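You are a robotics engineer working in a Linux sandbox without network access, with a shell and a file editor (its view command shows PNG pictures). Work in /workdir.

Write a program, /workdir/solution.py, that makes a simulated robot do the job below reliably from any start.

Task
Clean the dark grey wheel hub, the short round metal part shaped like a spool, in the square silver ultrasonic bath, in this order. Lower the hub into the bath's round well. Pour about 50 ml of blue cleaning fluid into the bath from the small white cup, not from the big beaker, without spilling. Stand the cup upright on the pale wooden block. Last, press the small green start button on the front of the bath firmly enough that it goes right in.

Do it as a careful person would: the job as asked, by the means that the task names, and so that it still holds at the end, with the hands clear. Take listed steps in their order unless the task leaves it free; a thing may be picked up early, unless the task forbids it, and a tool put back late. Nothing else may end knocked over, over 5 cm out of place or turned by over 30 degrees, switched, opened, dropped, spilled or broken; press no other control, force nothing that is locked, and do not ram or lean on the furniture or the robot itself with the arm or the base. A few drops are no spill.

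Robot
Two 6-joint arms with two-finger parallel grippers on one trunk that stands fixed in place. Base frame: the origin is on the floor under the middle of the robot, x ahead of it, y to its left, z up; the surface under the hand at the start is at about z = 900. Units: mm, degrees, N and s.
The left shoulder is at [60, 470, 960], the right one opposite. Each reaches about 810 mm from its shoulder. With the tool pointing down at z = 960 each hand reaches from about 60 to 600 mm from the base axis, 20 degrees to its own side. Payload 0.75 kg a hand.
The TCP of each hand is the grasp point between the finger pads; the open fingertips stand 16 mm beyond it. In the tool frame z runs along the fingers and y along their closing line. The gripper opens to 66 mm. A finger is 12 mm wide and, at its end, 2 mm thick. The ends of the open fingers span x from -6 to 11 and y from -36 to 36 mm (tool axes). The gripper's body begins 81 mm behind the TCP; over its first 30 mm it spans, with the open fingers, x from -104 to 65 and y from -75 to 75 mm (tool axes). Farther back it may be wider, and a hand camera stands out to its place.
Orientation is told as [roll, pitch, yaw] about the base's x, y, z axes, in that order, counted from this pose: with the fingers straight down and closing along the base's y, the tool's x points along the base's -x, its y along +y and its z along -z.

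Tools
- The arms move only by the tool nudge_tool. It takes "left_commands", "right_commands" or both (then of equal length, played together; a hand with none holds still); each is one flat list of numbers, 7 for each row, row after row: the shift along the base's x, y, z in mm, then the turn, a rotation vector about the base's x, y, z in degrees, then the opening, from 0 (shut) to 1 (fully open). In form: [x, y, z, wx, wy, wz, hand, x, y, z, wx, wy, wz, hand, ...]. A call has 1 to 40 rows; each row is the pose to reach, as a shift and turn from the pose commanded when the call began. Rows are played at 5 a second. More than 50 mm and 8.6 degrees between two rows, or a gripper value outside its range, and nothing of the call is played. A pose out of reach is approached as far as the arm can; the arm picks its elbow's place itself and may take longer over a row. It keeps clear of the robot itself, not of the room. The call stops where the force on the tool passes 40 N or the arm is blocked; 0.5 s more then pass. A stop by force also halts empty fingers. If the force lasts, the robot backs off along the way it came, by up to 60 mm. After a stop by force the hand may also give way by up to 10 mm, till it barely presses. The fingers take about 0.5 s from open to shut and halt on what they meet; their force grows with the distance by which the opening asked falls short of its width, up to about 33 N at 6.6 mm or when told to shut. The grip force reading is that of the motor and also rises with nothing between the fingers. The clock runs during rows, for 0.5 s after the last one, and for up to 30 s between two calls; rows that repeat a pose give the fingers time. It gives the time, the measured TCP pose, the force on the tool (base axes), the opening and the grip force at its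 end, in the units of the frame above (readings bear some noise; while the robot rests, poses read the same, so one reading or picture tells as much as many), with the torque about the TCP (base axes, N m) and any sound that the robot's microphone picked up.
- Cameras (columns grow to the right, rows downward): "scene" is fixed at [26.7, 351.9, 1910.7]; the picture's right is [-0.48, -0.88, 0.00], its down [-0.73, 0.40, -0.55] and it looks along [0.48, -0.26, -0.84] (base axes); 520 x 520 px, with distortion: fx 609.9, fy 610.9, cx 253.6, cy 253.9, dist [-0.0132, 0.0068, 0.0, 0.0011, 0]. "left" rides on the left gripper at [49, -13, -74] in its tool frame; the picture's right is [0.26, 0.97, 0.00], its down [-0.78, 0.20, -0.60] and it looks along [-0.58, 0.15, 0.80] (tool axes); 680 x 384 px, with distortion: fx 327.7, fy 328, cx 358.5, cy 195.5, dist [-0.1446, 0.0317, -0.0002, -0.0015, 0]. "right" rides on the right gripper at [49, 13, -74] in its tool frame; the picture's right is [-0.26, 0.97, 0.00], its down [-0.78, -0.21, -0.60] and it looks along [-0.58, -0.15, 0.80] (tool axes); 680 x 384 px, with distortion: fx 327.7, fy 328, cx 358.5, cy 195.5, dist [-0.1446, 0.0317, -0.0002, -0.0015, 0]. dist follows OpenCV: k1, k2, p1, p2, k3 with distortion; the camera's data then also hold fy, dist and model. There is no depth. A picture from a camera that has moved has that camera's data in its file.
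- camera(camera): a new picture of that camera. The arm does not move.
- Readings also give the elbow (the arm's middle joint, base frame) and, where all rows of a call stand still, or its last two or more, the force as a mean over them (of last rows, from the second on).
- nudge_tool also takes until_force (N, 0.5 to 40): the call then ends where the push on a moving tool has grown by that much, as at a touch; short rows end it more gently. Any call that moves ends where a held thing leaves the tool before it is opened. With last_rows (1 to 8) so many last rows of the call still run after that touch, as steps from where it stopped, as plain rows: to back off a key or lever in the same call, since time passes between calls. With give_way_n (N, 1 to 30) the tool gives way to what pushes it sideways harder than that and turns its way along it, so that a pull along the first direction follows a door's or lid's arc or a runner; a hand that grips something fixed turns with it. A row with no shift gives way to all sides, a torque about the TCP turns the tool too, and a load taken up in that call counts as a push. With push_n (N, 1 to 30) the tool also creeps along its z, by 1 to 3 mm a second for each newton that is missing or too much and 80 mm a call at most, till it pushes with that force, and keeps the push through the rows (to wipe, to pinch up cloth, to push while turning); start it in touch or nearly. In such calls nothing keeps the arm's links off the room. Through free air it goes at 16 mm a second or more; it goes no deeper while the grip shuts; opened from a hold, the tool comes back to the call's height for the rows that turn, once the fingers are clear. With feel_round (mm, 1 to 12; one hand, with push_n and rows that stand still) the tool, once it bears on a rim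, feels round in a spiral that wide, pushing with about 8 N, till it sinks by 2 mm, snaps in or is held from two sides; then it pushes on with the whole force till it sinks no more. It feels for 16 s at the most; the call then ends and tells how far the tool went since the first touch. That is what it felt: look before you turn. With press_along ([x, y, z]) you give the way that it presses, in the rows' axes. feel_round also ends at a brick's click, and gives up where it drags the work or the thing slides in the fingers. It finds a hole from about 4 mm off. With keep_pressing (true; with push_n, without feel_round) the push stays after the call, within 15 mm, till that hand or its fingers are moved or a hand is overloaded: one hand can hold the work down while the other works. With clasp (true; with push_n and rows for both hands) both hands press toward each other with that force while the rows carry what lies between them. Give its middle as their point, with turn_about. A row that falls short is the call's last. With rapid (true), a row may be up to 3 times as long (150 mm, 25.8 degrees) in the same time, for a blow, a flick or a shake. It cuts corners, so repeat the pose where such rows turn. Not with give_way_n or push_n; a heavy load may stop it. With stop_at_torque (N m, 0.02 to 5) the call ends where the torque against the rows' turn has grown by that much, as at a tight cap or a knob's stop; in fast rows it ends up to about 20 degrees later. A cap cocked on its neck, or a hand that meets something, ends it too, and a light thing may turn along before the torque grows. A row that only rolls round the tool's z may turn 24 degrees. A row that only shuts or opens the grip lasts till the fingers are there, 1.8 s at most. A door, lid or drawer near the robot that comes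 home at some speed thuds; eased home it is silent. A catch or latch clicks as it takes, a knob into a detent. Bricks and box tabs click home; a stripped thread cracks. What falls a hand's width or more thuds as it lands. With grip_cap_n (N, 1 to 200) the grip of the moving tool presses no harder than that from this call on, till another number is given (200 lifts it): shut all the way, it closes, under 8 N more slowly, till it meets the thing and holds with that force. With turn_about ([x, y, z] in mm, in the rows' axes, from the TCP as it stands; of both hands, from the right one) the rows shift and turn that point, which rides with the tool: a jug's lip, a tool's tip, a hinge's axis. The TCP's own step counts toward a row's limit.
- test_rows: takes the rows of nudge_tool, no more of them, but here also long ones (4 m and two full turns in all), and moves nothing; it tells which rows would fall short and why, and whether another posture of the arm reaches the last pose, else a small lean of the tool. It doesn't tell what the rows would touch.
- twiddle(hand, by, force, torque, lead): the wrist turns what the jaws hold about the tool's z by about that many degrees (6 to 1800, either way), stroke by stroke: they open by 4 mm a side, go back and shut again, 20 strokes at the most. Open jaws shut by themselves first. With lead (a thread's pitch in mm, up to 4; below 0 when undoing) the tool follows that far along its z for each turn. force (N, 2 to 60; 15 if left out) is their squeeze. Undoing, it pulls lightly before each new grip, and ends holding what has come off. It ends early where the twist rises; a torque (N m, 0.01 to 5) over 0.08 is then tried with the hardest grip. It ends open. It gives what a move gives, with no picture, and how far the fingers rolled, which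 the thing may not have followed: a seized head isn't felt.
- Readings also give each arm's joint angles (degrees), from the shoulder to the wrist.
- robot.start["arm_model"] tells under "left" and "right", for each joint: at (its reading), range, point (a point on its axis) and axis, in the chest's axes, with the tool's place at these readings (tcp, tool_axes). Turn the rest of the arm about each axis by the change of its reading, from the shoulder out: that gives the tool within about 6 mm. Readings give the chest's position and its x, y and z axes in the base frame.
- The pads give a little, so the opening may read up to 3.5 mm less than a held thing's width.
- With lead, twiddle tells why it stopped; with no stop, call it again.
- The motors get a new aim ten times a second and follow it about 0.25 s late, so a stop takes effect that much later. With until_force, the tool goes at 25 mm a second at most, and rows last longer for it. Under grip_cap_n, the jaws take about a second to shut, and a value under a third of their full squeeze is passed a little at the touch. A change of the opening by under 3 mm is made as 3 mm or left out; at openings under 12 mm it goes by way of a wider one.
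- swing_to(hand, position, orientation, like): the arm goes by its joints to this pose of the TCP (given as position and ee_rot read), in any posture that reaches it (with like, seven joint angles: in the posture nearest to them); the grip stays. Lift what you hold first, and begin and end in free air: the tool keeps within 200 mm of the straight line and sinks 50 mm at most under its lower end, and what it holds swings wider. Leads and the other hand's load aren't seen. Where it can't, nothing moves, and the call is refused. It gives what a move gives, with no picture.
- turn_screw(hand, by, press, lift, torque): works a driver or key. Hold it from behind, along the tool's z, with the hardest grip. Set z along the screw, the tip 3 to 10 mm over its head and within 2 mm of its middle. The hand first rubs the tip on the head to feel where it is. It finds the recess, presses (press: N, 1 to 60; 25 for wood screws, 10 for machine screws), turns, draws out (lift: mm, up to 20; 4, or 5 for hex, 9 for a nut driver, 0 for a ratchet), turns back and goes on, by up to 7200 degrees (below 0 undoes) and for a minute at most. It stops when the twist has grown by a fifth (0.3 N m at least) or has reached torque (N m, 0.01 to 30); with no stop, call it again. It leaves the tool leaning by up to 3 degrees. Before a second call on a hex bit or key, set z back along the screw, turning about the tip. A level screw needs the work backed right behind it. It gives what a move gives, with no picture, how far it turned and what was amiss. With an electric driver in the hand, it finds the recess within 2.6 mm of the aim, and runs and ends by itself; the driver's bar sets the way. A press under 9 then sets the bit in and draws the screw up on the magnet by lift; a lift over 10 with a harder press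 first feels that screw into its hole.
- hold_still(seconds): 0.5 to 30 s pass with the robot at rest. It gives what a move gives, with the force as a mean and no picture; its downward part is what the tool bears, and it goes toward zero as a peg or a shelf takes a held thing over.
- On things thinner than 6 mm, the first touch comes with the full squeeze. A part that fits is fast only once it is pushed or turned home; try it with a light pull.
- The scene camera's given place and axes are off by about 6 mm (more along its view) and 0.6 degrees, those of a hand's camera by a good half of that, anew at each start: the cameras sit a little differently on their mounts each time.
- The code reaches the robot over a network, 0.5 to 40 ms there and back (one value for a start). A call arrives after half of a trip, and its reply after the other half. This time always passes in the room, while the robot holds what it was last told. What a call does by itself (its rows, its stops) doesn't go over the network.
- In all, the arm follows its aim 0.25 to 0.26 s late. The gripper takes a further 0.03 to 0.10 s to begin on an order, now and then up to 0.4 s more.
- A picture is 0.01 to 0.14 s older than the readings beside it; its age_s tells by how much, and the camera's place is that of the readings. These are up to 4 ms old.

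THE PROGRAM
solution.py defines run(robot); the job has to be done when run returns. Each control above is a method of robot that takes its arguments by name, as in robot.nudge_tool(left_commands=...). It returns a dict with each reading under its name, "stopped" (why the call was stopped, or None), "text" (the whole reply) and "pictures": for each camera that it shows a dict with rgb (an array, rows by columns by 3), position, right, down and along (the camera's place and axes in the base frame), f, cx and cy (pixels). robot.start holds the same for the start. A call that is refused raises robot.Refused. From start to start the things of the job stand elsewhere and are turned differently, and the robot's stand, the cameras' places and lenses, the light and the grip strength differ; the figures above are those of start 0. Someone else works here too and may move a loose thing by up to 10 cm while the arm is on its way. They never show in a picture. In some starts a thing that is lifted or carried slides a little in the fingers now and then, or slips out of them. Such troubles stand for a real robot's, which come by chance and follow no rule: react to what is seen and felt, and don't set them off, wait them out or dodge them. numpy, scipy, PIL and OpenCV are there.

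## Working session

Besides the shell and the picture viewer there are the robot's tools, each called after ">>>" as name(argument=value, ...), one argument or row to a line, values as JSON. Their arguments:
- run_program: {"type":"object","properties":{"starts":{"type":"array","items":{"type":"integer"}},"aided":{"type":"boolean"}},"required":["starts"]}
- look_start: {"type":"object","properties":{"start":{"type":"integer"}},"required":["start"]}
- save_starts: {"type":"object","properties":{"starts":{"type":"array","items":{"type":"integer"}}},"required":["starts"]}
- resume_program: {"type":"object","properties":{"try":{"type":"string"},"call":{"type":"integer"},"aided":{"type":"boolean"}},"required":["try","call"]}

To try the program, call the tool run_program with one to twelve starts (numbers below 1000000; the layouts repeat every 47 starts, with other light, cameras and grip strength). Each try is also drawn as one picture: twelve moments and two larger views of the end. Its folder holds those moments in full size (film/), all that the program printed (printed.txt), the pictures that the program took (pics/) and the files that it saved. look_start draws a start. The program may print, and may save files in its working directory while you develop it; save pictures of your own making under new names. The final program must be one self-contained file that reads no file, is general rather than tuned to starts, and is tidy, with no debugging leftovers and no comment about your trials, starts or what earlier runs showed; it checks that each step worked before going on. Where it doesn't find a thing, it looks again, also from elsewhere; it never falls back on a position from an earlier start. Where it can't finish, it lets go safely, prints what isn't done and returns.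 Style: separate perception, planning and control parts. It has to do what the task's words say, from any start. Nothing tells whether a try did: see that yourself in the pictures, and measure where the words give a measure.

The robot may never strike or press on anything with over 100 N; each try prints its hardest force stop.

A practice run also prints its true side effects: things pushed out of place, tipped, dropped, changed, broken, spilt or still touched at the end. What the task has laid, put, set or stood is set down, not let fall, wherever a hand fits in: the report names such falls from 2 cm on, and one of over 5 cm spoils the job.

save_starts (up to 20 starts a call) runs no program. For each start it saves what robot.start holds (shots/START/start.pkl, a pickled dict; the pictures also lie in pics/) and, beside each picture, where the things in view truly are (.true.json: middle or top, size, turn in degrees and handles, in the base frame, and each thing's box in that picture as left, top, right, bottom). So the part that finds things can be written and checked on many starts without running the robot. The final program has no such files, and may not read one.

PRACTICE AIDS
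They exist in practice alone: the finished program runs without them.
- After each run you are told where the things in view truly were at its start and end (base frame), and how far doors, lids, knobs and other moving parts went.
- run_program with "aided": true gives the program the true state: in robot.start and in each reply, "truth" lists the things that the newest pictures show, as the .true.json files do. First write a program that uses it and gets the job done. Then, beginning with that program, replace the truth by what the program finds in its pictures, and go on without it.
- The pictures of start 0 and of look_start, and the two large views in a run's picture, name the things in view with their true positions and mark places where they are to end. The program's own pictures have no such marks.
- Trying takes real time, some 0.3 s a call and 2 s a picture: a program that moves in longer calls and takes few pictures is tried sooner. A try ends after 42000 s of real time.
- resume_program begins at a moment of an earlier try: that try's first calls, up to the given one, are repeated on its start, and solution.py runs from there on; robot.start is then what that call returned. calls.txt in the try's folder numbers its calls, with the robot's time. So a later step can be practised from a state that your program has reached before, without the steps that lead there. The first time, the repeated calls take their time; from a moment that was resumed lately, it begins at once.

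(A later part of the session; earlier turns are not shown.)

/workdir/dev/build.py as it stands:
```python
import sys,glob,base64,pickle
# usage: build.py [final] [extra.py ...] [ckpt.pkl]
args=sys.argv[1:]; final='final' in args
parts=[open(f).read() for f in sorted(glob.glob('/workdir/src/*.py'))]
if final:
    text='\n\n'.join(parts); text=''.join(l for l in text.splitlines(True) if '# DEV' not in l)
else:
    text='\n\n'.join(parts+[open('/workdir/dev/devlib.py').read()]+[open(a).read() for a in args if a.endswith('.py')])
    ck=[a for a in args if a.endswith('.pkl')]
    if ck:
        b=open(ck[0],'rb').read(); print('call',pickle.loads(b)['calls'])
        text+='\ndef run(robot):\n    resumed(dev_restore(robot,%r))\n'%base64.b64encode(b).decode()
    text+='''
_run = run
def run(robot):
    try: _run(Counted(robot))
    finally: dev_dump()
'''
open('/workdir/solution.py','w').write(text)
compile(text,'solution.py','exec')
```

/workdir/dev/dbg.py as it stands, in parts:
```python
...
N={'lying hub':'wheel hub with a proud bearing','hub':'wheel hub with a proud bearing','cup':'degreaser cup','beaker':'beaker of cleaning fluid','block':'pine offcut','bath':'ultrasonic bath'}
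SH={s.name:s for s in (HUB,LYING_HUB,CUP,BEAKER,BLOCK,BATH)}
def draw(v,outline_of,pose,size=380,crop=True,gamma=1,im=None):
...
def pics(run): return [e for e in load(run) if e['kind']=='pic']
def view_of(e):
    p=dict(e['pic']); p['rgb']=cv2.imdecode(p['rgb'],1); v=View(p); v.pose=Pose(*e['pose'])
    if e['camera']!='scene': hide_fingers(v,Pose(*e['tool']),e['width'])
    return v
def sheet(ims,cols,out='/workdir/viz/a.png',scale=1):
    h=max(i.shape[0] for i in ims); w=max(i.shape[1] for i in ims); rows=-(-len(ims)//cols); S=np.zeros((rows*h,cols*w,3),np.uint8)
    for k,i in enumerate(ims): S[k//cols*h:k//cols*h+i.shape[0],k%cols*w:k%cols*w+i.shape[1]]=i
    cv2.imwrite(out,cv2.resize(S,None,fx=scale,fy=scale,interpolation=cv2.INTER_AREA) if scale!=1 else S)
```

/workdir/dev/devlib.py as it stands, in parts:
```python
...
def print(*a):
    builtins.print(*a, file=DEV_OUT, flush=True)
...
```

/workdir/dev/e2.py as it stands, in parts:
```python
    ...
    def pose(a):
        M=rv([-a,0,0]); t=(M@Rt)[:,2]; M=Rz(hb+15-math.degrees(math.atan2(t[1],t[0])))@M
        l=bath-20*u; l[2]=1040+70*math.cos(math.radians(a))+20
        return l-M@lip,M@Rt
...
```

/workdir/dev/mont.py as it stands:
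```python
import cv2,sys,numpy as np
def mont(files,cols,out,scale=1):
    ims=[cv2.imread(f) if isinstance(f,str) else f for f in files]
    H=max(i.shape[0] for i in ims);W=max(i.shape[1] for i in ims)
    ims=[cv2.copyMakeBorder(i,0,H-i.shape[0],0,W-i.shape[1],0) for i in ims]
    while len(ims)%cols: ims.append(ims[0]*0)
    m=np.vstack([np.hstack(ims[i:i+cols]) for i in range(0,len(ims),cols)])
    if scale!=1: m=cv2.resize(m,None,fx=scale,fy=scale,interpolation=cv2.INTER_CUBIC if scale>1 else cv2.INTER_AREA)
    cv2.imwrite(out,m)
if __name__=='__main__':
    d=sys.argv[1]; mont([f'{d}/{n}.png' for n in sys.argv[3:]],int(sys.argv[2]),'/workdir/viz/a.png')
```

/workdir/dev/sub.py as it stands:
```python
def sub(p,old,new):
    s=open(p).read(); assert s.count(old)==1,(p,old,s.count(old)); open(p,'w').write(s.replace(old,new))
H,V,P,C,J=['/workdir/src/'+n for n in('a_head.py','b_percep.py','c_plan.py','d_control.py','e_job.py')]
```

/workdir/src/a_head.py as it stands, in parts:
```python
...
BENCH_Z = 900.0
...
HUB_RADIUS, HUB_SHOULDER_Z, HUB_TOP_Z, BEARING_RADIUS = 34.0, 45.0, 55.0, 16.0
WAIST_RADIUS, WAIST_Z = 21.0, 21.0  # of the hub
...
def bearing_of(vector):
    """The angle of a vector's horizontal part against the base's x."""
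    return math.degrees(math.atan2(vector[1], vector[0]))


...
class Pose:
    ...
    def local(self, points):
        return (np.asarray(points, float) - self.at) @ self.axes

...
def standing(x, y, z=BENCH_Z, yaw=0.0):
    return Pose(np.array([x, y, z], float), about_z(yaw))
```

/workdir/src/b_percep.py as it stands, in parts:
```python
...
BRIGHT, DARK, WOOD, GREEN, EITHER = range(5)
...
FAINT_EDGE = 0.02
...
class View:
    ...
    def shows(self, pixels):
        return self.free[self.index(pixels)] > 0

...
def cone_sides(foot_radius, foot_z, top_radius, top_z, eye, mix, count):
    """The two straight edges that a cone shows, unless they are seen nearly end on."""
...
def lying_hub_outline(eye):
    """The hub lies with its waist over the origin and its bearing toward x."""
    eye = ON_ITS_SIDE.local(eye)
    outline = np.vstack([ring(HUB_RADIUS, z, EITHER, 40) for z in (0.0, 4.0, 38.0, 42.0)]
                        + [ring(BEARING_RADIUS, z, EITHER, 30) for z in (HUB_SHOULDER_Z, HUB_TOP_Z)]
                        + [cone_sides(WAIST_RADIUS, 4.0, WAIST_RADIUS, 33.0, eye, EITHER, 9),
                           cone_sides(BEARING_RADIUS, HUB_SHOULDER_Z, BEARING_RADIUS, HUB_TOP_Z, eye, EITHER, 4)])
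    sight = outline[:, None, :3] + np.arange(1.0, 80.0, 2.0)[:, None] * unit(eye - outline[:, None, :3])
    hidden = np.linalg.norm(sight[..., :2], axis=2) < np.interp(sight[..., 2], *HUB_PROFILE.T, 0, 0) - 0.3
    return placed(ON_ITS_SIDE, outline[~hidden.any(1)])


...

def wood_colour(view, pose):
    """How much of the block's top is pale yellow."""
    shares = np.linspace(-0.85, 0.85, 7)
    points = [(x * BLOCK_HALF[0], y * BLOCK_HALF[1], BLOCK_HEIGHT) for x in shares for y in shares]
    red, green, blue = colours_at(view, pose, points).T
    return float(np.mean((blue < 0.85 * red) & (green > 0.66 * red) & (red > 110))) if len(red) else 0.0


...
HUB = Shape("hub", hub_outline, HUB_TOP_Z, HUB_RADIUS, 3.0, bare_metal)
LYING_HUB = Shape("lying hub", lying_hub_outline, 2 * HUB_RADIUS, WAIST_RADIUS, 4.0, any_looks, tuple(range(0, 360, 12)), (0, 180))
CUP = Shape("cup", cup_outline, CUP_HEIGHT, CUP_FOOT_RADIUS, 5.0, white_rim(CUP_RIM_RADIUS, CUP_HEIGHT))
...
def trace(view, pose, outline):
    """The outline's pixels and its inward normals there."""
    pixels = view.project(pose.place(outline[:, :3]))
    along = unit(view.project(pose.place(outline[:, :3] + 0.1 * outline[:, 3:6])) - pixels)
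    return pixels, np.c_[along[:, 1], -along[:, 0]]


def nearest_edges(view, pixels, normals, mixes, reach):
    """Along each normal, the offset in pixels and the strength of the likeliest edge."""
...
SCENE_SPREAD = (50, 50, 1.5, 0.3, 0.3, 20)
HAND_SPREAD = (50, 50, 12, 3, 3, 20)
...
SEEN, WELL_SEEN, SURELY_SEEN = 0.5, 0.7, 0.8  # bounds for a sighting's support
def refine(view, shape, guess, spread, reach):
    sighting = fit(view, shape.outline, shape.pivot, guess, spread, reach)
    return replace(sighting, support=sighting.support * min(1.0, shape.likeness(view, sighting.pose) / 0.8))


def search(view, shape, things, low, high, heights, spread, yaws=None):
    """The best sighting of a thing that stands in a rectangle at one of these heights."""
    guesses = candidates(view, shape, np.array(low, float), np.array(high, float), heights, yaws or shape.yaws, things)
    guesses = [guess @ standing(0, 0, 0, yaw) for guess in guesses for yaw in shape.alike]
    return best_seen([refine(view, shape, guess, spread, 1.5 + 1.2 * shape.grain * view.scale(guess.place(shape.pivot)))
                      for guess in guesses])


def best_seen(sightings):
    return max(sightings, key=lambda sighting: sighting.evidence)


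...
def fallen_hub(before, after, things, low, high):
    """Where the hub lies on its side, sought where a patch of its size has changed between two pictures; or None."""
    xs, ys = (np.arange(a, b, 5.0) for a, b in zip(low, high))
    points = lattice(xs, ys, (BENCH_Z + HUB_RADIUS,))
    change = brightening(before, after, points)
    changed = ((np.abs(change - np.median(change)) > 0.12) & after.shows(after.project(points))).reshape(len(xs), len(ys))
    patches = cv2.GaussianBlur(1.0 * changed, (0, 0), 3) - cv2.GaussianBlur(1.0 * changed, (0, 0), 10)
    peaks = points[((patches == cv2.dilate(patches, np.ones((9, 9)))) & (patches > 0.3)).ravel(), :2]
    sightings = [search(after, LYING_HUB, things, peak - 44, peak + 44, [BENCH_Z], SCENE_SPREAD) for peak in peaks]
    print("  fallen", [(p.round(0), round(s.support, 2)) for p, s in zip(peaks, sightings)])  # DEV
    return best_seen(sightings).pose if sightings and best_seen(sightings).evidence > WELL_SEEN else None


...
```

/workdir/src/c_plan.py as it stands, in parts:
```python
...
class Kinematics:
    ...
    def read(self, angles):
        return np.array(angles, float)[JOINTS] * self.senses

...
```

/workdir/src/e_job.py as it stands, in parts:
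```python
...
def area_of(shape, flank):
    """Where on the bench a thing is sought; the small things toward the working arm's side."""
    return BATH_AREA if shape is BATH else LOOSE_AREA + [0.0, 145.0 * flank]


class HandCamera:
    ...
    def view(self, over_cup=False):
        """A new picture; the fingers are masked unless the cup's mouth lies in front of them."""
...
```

```bash
cd /workdir && cat > /tmp/l.py <<'E'
exec(open('/workdir/dev/dbg.py').read())
def bearing_score(view,pose):
    o=lying_hub_outline(pose.local(view.pose.at)); o=o[o[:,0]>HUB_SHOULDER_Z-WAIST_Z+1]
    if not len(o): return 0,0
    px,n=trace(view,pose,o); sh=view.shows(px)
    off,st=nearest_edges(view,px,n,o[:,6].astype(int),2)
    hit=(np.abs(off)<1.5)*np.clip(st/FAINT_EDGE-.5,0,1)
    return round(float((hit[sh]-.5).sum()),1),int(sh.sum())
ims=[]
for run in ('40.1000','40.1003','40.1006','40.1009','41.1000','41.1003','41.1006','41.1009'):
    try: P=pics(run)
    except: continue
    for k,e in enumerate(P):
        for f in e['fits']:
            if f[0]=='lying hub':
                v=view_of(e); p=Pose(f[1],f[2]); q=p@standing(0,0,0,180)
                a=refine(v,LYING_HUB,p,HAND_SPREAD,4); b=refine(v,LYING_HUB,q,HAND_SPREAD,4)
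                print(run,k,f[5],round(f[3],2),'yaw',round(bearing_of(p.axes[:,0])),'|',round(a.support,2),bearing_score(v,p),round(b.support,2),bearing_score(v,q))
                ims.append(draw(v,lying_hub_outline,p,240,gamma=.7))
sheet(ims,6)
E
python3 /tmp/l.py
```

```text
40.1000 25  0.57 yaw -177 | 0.53 (18.3, 38) 0.38 (-12.3, 25)
40.1000 26  0.58 yaw 0 | 0.49 (-1.8, 17) 0.41 (-11.2, 24)
40.1000 27  0.4 yaw 0 | 0.4 (-2.3, 10) 0.34 (-2.5, 6)
40.1000 37  0.58 yaw 177 | 0.63 (14.3, 38) 0.49 (-11.8, 25)
40.1000 38  0.67 yaw -2 | 0.67 (1.7, 15) 0.44 (-11.3, 24)
40.1000 39  0.44 yaw 3 | 0.41 (2.7, 10) 0.28 (-11.2, 38)
40.1000 49  0.56 yaw 176 | 0.58 (14.7, 38) 0.46 (-12.4, 25)
40.1000 50  0.65 yaw -3 | 0.65 (-0.7, 15) 0.47 (-9.1, 21)
40.1000 51  0.39 yaw -169 | 0.39 (-1.1, 38) 0.35 (-2.9, 10)
40.1000 61  0.54 yaw -180 | 0.53 (16.3, 38) 0.37 (-12.1, 25)
40.1000 62  0.45 yaw -5 | 0.43 (0.1, 22) 0.47 (0.0, 0)
40.1000 63 sweep 0.37 yaw -108 | 0.34 (-2.1, 24) 0.28 (-7.8, 24)
40.1000 64 sweep 0.38 yaw -42 | 0.39 (0, 0) 0.35 (-7.6, 38)
40.1000 65 sweep 0.54 yaw -43 | 0.53 (0, 0) 0.43 (-1.2, 38)
40.1006 25  0.55 yaw -43 | 0.56 (0, 0) 0.49 (-2.5, 38)
40.1006 26  0.44 yaw 51 | 0.43 (5.3, 25) 0.33 (-10.8, 25)
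40.1006 27 sweep 0.38 yaw 41 | 0.38 (2.0, 4) 0.32 (-6.8, 38)
40.1006 28 sweep 0.52 yaw -44 | 0.5 (0, 0) 0.44 (-0.5, 38)
40.1006 29 sweep 0.5 yaw -46 | 0.51 (0, 0) 0.4 (-3.1, 38)
40.1006 30  0.41 yaw -21 | 0.38 (0, 0) 0.35 (-9.1, 38)
40.1006 40  0.6 yaw -41 | 0.59 (0, 0) 0.48 (-4.2, 38)
40.1006 41  0.45 yaw 50 | 0.42 (4.9, 24) 0.43 (-4.7, 24)
40.1006 42 sweep 0.35 yaw 43 | 0.36 (2.0, 4) 0.27 (-12.1, 38)
40.1006 43 sweep 0.51 yaw -45 | 0.48 (0, 0) 0.41 (-10.2, 38)
40.1006 44 sweep 0.48 yaw -46 | 0.47 (0, 0) 0.42 (0.5, 38)
40.1006 45  0.54 yaw -60 | 0.54 (0, 0) 0.35 (-15.3, 38)
40.1006 55  0.54 yaw -33 | 0.57 (0, 0) 0.52 (8.2, 38)
40.1006 56 sweep 0.33 yaw 81 | 0.36 (2.0, 4) 0.27 (-6.4, 38)
40.1006 57 sweep 0.46 yaw -43 | 0.5 (0, 0) 0.44 (-0.1, 38)
40.1006 58 sweep 0.43 yaw -45 | 0.4 (0, 0) 0.39 (-8.0, 38)
40.1006 68  0.53 yaw -31 | 0.55 (0, 0) 0.5 (4.7, 38)
40.1006 69 sweep 0.34 yaw -62 | 0.3 (2.5, 5) 0.28 (-13.2, 38)
40.1006 70 sweep 0.53 yaw -44 | 0.5 (0, 0) 0.41 (-6.5, 38)
40.1006 71 sweep 0.49 yaw -47 | 0.51 (0, 0) 0.45 (-4.1, 38)
40.1006 72  0.5 yaw -53 | 0.51 (0, 0) 0.41 (-7.9, 21)
40.1009 21  0.46 yaw -50 | 0.44 (4.0, 10) 0.36 (-10.8, 38)
40.1009 22 sweep 0.39 yaw 47 | 0.39 (2.0, 4) 0.36 (-7.9, 38)
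40.1009 23 sweep 0.48 yaw -26 | 0.49 (0, 0) 0.4 (-1.7, 38)
40.1009 24 sweep 0.54 yaw -50 | 0.56 (0, 0) 0.45 (-5.6, 38)
40.1009 34  0.45 yaw -50 | 0.43 (4.0, 10) 0.34 (-17.1, 38)
40.1009 35 sweep 0.4 yaw 47 | 0.39 (2.0, 4) 0.33 (-10.7, 38)
40.1009 36 sweep 0.47 yaw 47 | 0.47 (-1.8, 24) 0.39 (-10.4, 24)
40.1009 37 sweep 0.56 yaw -40 | 0.56 (0, 0) 0.48 (2.6, 38)
40.1009 47  0.45 yaw -50 | 0.43 (4.0, 10) 0.32 (-13.0, 38)
40.1009 48 sweep 0.35 yaw 46 | 0.38 (1.0, 2) 0.32 (-4.2, 38)
40.1009 49 sweep 0.47 yaw -43 | 0.44 (0, 0) 0.34 (-15.9, 38)
40.1009 50 sweep 0.57 yaw 13 | 0.53 (2.5, 5) 0.5 (8.6, 38)
40.1009 51  0.45 yaw -39 | 0.45 (0, 0) 0.33 (-10.9, 38)
40.1009 61  0.47 yaw -50 | 0.47 (4.0, 10) 0.35 (-14.7, 38)
40.1009 62 sweep 0.33 yaw -139 | 0.34 (-4.0, 38) 0.39 (0, 0)
40.1009 63 sweep 0.48 yaw -25 | 0.52 (0, 0) 0.41 (-4.6, 38)
40.1009 64 sweep 0.54 yaw -42 | 0.46 (0, 0) 0.46 (0.5, 38)
41.1000 27  0.75 yaw 169 | 0.75 (14.0, 38) 0.71 (-0.5, 10)
41.1000 28  0.76 yaw 169 | 0.76 (2.7, 11) 0.64 (-4.4, 18)
41.1000 29  0.73 yaw 168 | 0.73 (-0.5, 7) 0.61 (-5.5, 22)
41.1000 30  0.83 yaw 168 | 0.83 (0, 0) 0.63 (-8.8, 30)
41.1000 31 held 0.91 yaw 168 | 0.93 (0, 0) 0.55 (-13.7, 38)
41.1006 25  0.72 yaw -17 | 0.7 (2.0, 4) 0.65 (10.3, 38)
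41.1006 26  0.71 yaw -18 | 0.71 (-3.5, 9) 0.72 (7.5, 25)
41.1006 27  0.71 yaw 162 | 0.71 (9.4, 38) 0.72 (-0.9, 5)
41.1006 37  0.81 yaw 73 | 0.8 (17.1, 38) 0.7 (-9.9, 20)
41.1006 38  0.73 yaw -106 | 0.74 (-3.0, 10) 0.73 (5.0, 25)
41.1006 39  0.82 yaw 75 | 0.82 (1.5, 5) 0.57 (-14.6, 32)
41.1006 40  0.71 yaw -169 | 0.72 (-4.0, 10) 0.7 (-5.3, 17)
41.1009 21  0.86 yaw 34 | 0.86 (4.4, 22) 0.71 (-11.6, 24)
41.1009 22  0.79 yaw 34 | 0.79 (1.3, 10) 0.68 (-1.8, 7)
41.1009 23  0.83 yaw 34 | 0.83 (1.5, 7) 0.64 (-8.3, 23)
41.1009 24  0.91 yaw 35 | 0.91 (0, 0) 0.64 (-11.9, 30)
41.1009 25 held 0.9 yaw 35 | 0.9 (0, 0) 0.58 (-15.3, 38)
```

View /workdir/viz/a.png

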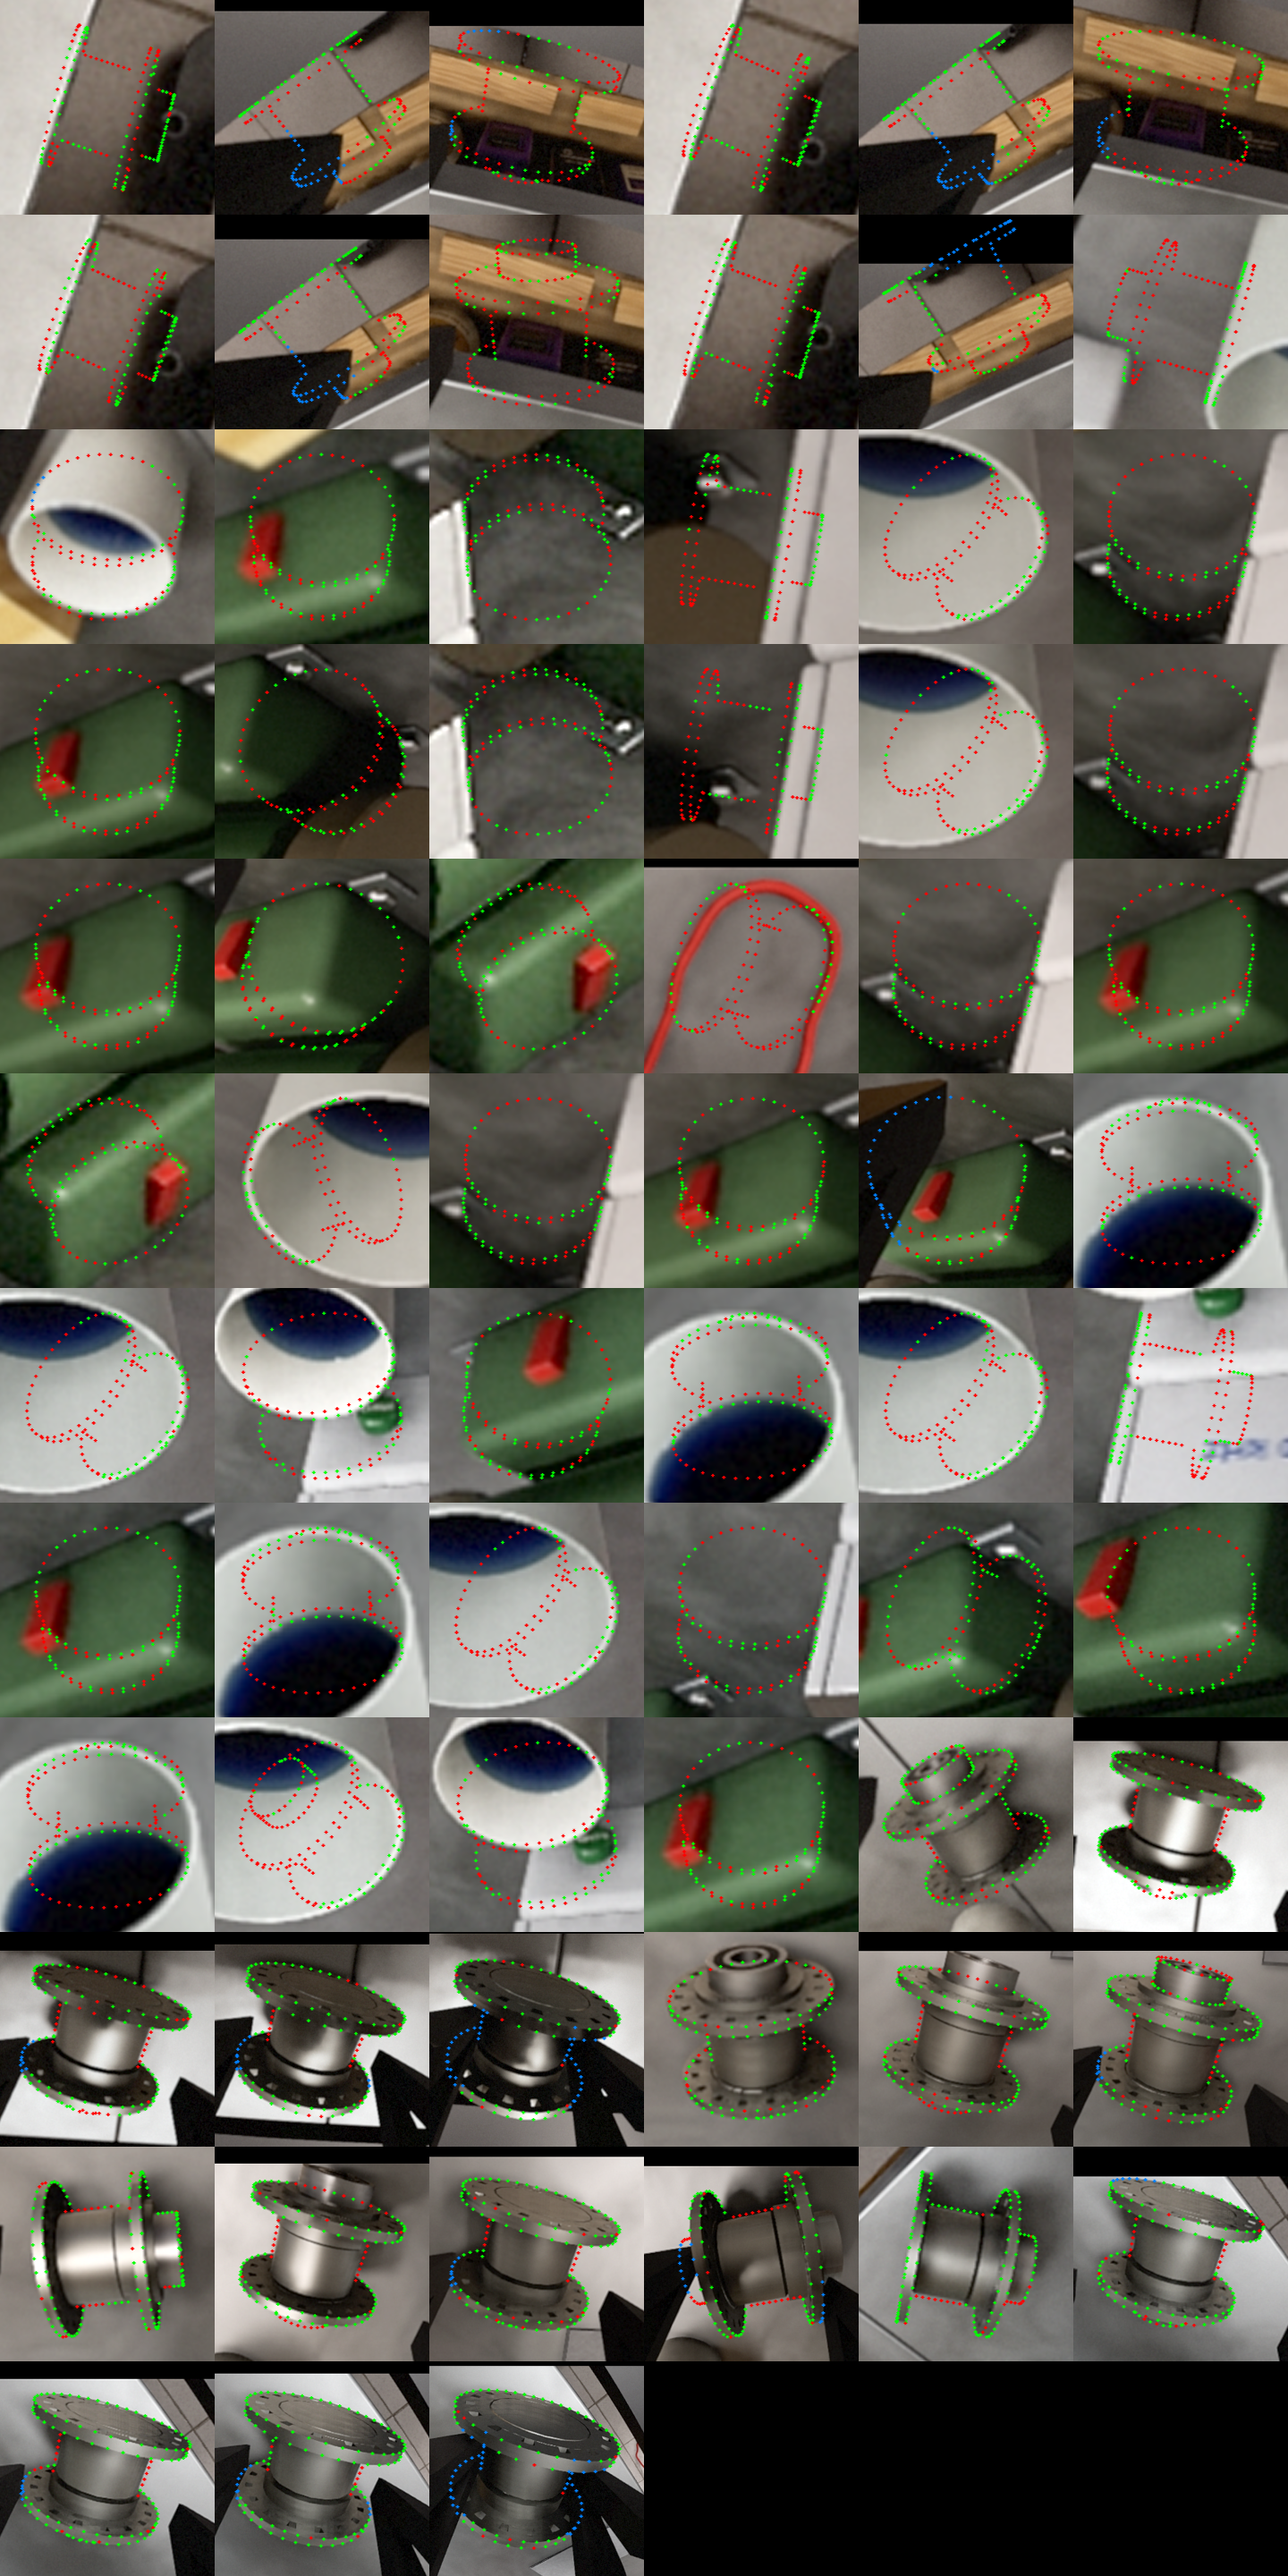

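```bash
cd /workdir && cat > /tmp/s.py <<'E'
exec(open('/workdir/dev/sub.py').read())
sub(V,'cone_sides(WAIST_RADIUS, 4.0, WAIST_RADIUS, 33.0, eye, EITHER, 9)','cone_sides(WAIST_RADIUS - 2, 5.0, WAIST_RADIUS - 2, 27.0, eye, EITHER, 9)')
sub(V,'''def wood_colour(view, pose):''','''def bearing_first(view, pose):
    """The lying hub's flanges fit both ways round; its bearing is at the end where the edges bear that out better."""
    def borne_out(hub):
        outline = lying_hub_outline(hub.local(view.pose.at))
        pixels, normals = trace(view, hub, outline)
        offsets, strengths = nearest_edges(view, pixels, normals, outline[:, 6].astype(int), 2)
        hits = (np.abs(offsets) < 1.5) & (strengths > FAINT_EDGE)
        return np.sum(hits - 0.5, where=view.shows(pixels) & (outline[:, 0] > HUB_SHOULDER_Z - WAIST_Z + 1))
    return float(borne_out(pose) >= borne_out(pose @ standing(0, 0, 0, 180)))


def wood_colour(view, pose):''')
sub(V,'WAIST_RADIUS, 4.0, any_looks, tuple(range(0, 360, 12)), (0, 180))','WAIST_RADIUS, 4.0, bearing_first, tuple(range(0, 360, 12)), (0, 180))')
sub(V,'''    sightings = [search(after, LYING_HUB, things, peak - 44, peak + 44, [BENCH_Z], SCENE_SPREAD) for peak in peaks]
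    print("  fallen", [(p.round(0), round(s.support, 2)) for p, s in zip(peaks, sightings)])  # DEV
''','''    sightings = [search(after, LYING_HUB, things, peak - 44, peak + 44, [BENCH_Z], SCENE_SPREAD, list(yaws))
                 for peak in peaks for yaws in np.array_split(LYING_HUB.yaws, 10)]
    print("  fallen", peaks.tolist(), [(s.pose.at[:2].round(0).tolist(), round(bearing_of(s.pose.axes[:, 0])), round(s.support, 2)) for s in sorted(sightings, key=lambda s: -s.evidence)[:4]])  # DEV
''')
E
python3 /tmp/s.py; cat > /tmp/l.py <<'E'
exec(open('/workdir/dev/dbg.py').read())
for run in ('38.973','40.1000','40.1003','40.1006','40.1009','41.1000','41.1003','41.1006','41.1009'):
    P=pics(run); S=[(k,e) for k,e in enumerate(P) if e['camera']=='scene']
    things={SH[f[0]]:Pose(f[1],f[2]) for f in S[0][1]['fits'] if f[0]!='hub'}
    for k,e in S[1:4]:
        h={x['name']:x for x in e['truth'] or []}.get(N['hub']); t=time.time()
        print(run,k,'true',h and (h['centre'],h['yaw']),end=' ')
        r=fallen_hub(view_of(S[0][1]),view_of(e),things,*area_of(HUB,1)); print('    ->',r and r.at.round(0),round(time.time()-t,1))
for run in ('41.1000','41.1006','41.1009'):
    for k,e in enumerate(pics(run)):
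        for f in e['fits']:
            if f[0]=='lying hub':
                v=view_of(e); p=Pose(f[1],f[2]); q=p@standing(0,0,0,180)
                a=refine(v,LYING_HUB,p,HAND_SPREAD,4); b=refine(v,LYING_HUB,q,HAND_SPREAD,4)
                print(run,k,round(f[3],2),'|',round(a.support,2),round(b.support,2))
E
python3 /tmp/l.py
```

```text
38.973 19 true ([265.0, 509.0, 933.0], 19.0)   fallen [[170.0, 335.0], [250.0, 535.0], [275.0, 165.0], [305.0, 120.0], [340.0, 615.0], [395.0, 570.0], [410.0, 440.0]] [([261.0, 519.0], -70, 0.81), ([261.0, 519.0], -70, 0.81), ([418.0, 578.0], -4, 0.61), ([153.0, 361.0], -24, 0.59)]
    -> [261. 519. 900.] 13.5
38.973 22 true ([265.0, 509.0, 933.0], 19.0)   fallen [[170.0, 330.0], [235.0, 260.0], [250.0, 540.0], [270.0, 165.0], [305.0, 120.0], [340.0, 615.0], [400.0, 570.0], [405.0, 440.0], [520.0, 615.0], [545.0, 535.0]] [([261.0, 519.0], -70, 0.79), ([261.0, 519.0], -70, 0.79), ([261.0, 519.0], -70, 0.79), ([546.0, 614.0], -148, 0.65)]
    -> [261. 519. 900.] 19.6
38.973 28 true ([265.0, 509.0, 933.0], 19.0)   fallen [[170.0, 335.0], [250.0, 540.0], [275.0, 165.0], [305.0, 120.0], [400.0, 570.0], [415.0, 435.0], [520.0, 615.0]] [([261.0, 519.0], -70, 0.81), ([261.0, 519.0], -70, 0.81), ([261.0, 519.0], -70, 0.8), ([261.0, 519.0], -70, 0.8)]
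    -> [261. 519. 900.] 13.2
40.1000 18 true ([375.0, -130.0, 933.0], 85.0)   fallen [[345.0, 110.0], [400.0, -90.0]] [([389.0, -119.0], -3, 0.78), ([389.0, -119.0], -3, 0.78), ([397.0, -127.0], -172, 0.67), ([424.0, -120.0], 143, 0.57)]
    -> [ 389. -119.  900.] 3.7
40.1000 21 true ([375.0, -130.0, 933.0], 85.0)   fallen [[345.0, 110.0], [400.0, -90.0]] [([389.0, -119.0], -3, 0.79), ([389.0, -119.0], -3, 0.78), ([397.0, -128.0], -172, 0.68), ([397.0, -102.0], -103, 0.57)]
    -> [ 389. -119.  900.] 3.7
40.1000 25 true ([375.0, -130.0, 933.0], 85.0)   fallen [[345.0, 110.0], [400.0, -90.0]] [([389.0, -119.0], -3, 0.78), ([389.0, -119.0], -3, 0.78), ([397.0, -126.0], -172, 0.63), ([425.0, -119.0], 144, 0.58)]
    -> [ 389. -119.  900.] 3.8
40.1003 20 true ([246.0, 440.0, 923.0], -4.0)   fallen [[270.0, 480.0], [275.0, 540.0], [280.0, 440.0], [295.0, 320.0], [395.0, 615.0]] [([252.0, 443.0], 68, 0.57), ([260.0, 475.0], -136, 0.56), ([245.0, 440.0], 1, 0.56), ([253.0, 468.0], 26, 0.56)]
    -> None 9.4
40.1006 18 true ([181.0, 326.0, 852.0], 117.0)   fallen [[290.0, 250.0], [305.0, 205.0]] [([339.0, 176.0], -26, 0.38), ([338.0, 159.0], -70, 0.38), ([338.0, 159.0], -70, 0.38), ([338.0, 160.0], -78, 0.36)]
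    -> None 3.8
40.1006 21 true None   fallen [[290.0, 250.0], [305.0, 205.0]] [([338.0, 161.0], -77, 0.37), ([339.0, 162.0], 171, 0.35), ([346.0, 173.0], -22, 0.35), ([341.0, 161.0], -66, 0.35)]
    -> None 3.7
40.1006 25 true None   fallen [[290.0, 250.0], [305.0, 205.0]] [([337.0, 162.0], -134, 0.38), ([338.0, 160.0], -77, 0.37), ([338.0, 160.0], -77, 0.37), ([339.0, 177.0], -27, 0.37)]
    -> None 3.8
40.1009 14 true ([141.0, 203.0, 866.0], -118.0)   fallen [[270.0, 125.0], [300.0, 495.0], [440.0, 615.0]] [([230.0, 114.0], -180, 0.5), ([230.0, 113.0], -178, 0.49), ([228.0, 118.0], 167, 0.49), ([228.0, 118.0], 167, 0.49)]
    -> None 5.6
40.1009 17 true ([141.0, 203.0, 866.0], -118.0)   fallen [[270.0, 125.0], [305.0, 495.0], [445.0, 615.0]] [([228.0, 118.0], 168, 0.47), ([228.0, 118.0], 168, 0.47), ([229.0, 116.0], -172, 0.46), ([471.0, 574.0], 112, 0.54)]
    -> None 5.4
40.1009 21 true ([141.0, 203.0, 866.0], -118.0)   fallen [[270.0, 125.0]] [([228.0, 109.0], 170, 0.48), ([228.0, 101.0], 169, 0.47), ([229.0, 116.0], -172, 0.46), ([252.0, 115.0], -89, 0.45)]
    -> None 1.8
41.1000 20 true ([357.0, 69.0, 933.0], 84.0)   fallen [[390.0, 100.0]] [([373.0, 79.0], 170, 0.78), ([373.0, 79.0], 170, 0.78), ([369.0, 83.0], 17, 0.55), ([373.0, 94.0], 77, 0.54)]
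    -> [373.  79. 900.] 1.9
41.1000 23 true ([357.0, 69.0, 933.0], 84.0)   fallen [[390.0, 100.0]] [([373.0, 79.0], 170, 0.77), ([373.0, 79.0], 170, 0.77), ([374.0, 95.0], -103, 0.54), ([392.0, 69.0], 122, 0.53)]
    -> [373.  79. 900.] 1.9
41.1003 31 true ([312.0, 290.0, 933.0], 23.0)   fallen [[270.0, 535.0], [330.0, 310.0], [395.0, 615.0], [510.0, -330.0]] [([324.0, 294.0], 114, 0.69), ([324.0, 294.0], 114, 0.69), ([317.0, 297.0], -79, 0.48), ([317.0, 297.0], -79, 0.48)]
    -> None 7.7
41.1003 34 true ([312.0, 290.0, 933.0], 23.0)   fallen [[275.0, 535.0], [330.0, 310.0], [400.0, 615.0], [510.0, -330.0]] [([324.0, 294.0], 115, 0.67), ([324.0, 294.0], 115, 0.67), ([310.0, 298.0], -40, 0.49), ([317.0, 297.0], -79, 0.46)]
    -> None 7.7
41.1003 40 true ([312.0, 290.0, 933.0], 23.0)   fallen [[275.0, 535.0], [330.0, 310.0], [400.0, 615.0]] [([324.0, 294.0], 114, 0.73), ([324.0, 294.0], 114, 0.71), ([317.0, 297.0], -79, 0.47), ([317.0, 297.0], -79, 0.47)]
    -> [324. 294. 900.] 5.7
41.1006 18 true ([404.0, 222.0, 933.0], 70.0)   fallen [[285.0, 250.0], [305.0, 205.0], [415.0, 250.0]] [([411.0, 227.0], 166, 0.66), ([411.0, 227.0], 166, 0.66), ([409.0, 238.0], -179, 0.65), ([409.0, 238.0], -179, 0.65)]
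    -> None 5.7
41.1006 21 true ([404.0, 222.0, 933.0], 70.0)   fallen [[285.0, 250.0], [305.0, 205.0], [410.0, 250.0]] [([409.0, 227.0], 165, 0.7), ([409.0, 227.0], 165, 0.7), ([409.0, 237.0], -179, 0.65), ([409.0, 237.0], -180, 0.65)]
    -> [409. 227. 900.] 5.7
41.1006 30 true ([402.0, 202.0, 933.0], -17.0)   fallen [[285.0, 250.0], [305.0, 205.0], [400.0, 235.0]] [([415.0, 206.0], 84, 0.6), ([404.0, 220.0], -80, 0.56), ([383.0, 215.0], 62, 0.54), ([403.0, 220.0], -77, 0.51)]
    -> None 5.8
41.1009 14 true ([258.0, 134.0, 933.0], 123.0)   fallen [[170.0, 335.0], [270.0, 170.0], [280.0, 90.0], [290.0, 500.0], [440.0, 605.0]] [([265.0, 141.0], 35, 0.82), ([269.0, 134.0], 34, 0.61), ([269.0, 134.0], 34, 0.6), ([269.0, 134.0], 34, 0.6)]
    -> [265. 141. 900.] 9.3
41.1009 17 true ([258.0, 134.0, 933.0], 123.0)   fallen [[170.0, 335.0], [270.0, 170.0], [280.0, 90.0], [295.0, 500.0], [440.0, 615.0]] [([265.0, 141.0], 35, 0.83), ([269.0, 134.0], 34, 0.61), ([269.0, 134.0], 34, 0.61), ([269.0, 134.0], 34, 0.61)]
    -> [265. 141. 900.] 9.4
41.1009 40 true ([278.0, 124.0, 922.0], 41.0)   fallen [[170.0, 335.0], [275.0, 90.0], [290.0, 495.0], [295.0, 165.0], [440.0, 605.0]] [([281.0, 141.0], 121, 0.59), ([287.0, 135.0], -98, 0.58), ([286.0, 142.0], 92, 0.58), ([278.0, 137.0], 141, 0.58)]
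    -> None 9.6
41.1000 27 0.75 | 0.81 0.0
41.1000 28 0.76 | 0.85 0.0
41.1000 29 0.73 | 0.82 0.0
41.1000 30 0.83 | 0.94 0.0
41.1000 31 0.91 | 0.93 0.0
41.1006 25 0.72 | 0.0 0.69
41.1006 26 0.71 | 0.0 0.8
41.1006 27 0.71 | 0.77 0.0
41.1006 37 0.81 | 0.87 0.0
41.1006 38 0.73 | 0.0 0.82
41.1006 39 0.82 | 0.91 0.0
41.1006 40 0.71 | 0.84 0.81
41.1009 21 0.86 | 0.91 0.0
41.1009 22 0.79 | 0.87 0.0
41.1009 23 0.83 | 0.93 0.0
41.1009 24 0.91 | 0.99 0.0
41.1009 25 0.9 | 0.91 0.0
```

```bash
cd /workdir && cat > /tmp/s.py <<'E'
exec(open('/workdir/dev/sub.py').read())
sub(V,'best_seen(sightings).evidence > WELL_SEEN else None','best_seen(sightings).evidence > SEEN + 0.1 else None')
E
python3 /tmp/s.py; python3 dev/build.py dev/force_drop.py
```

```text
(no output)
```

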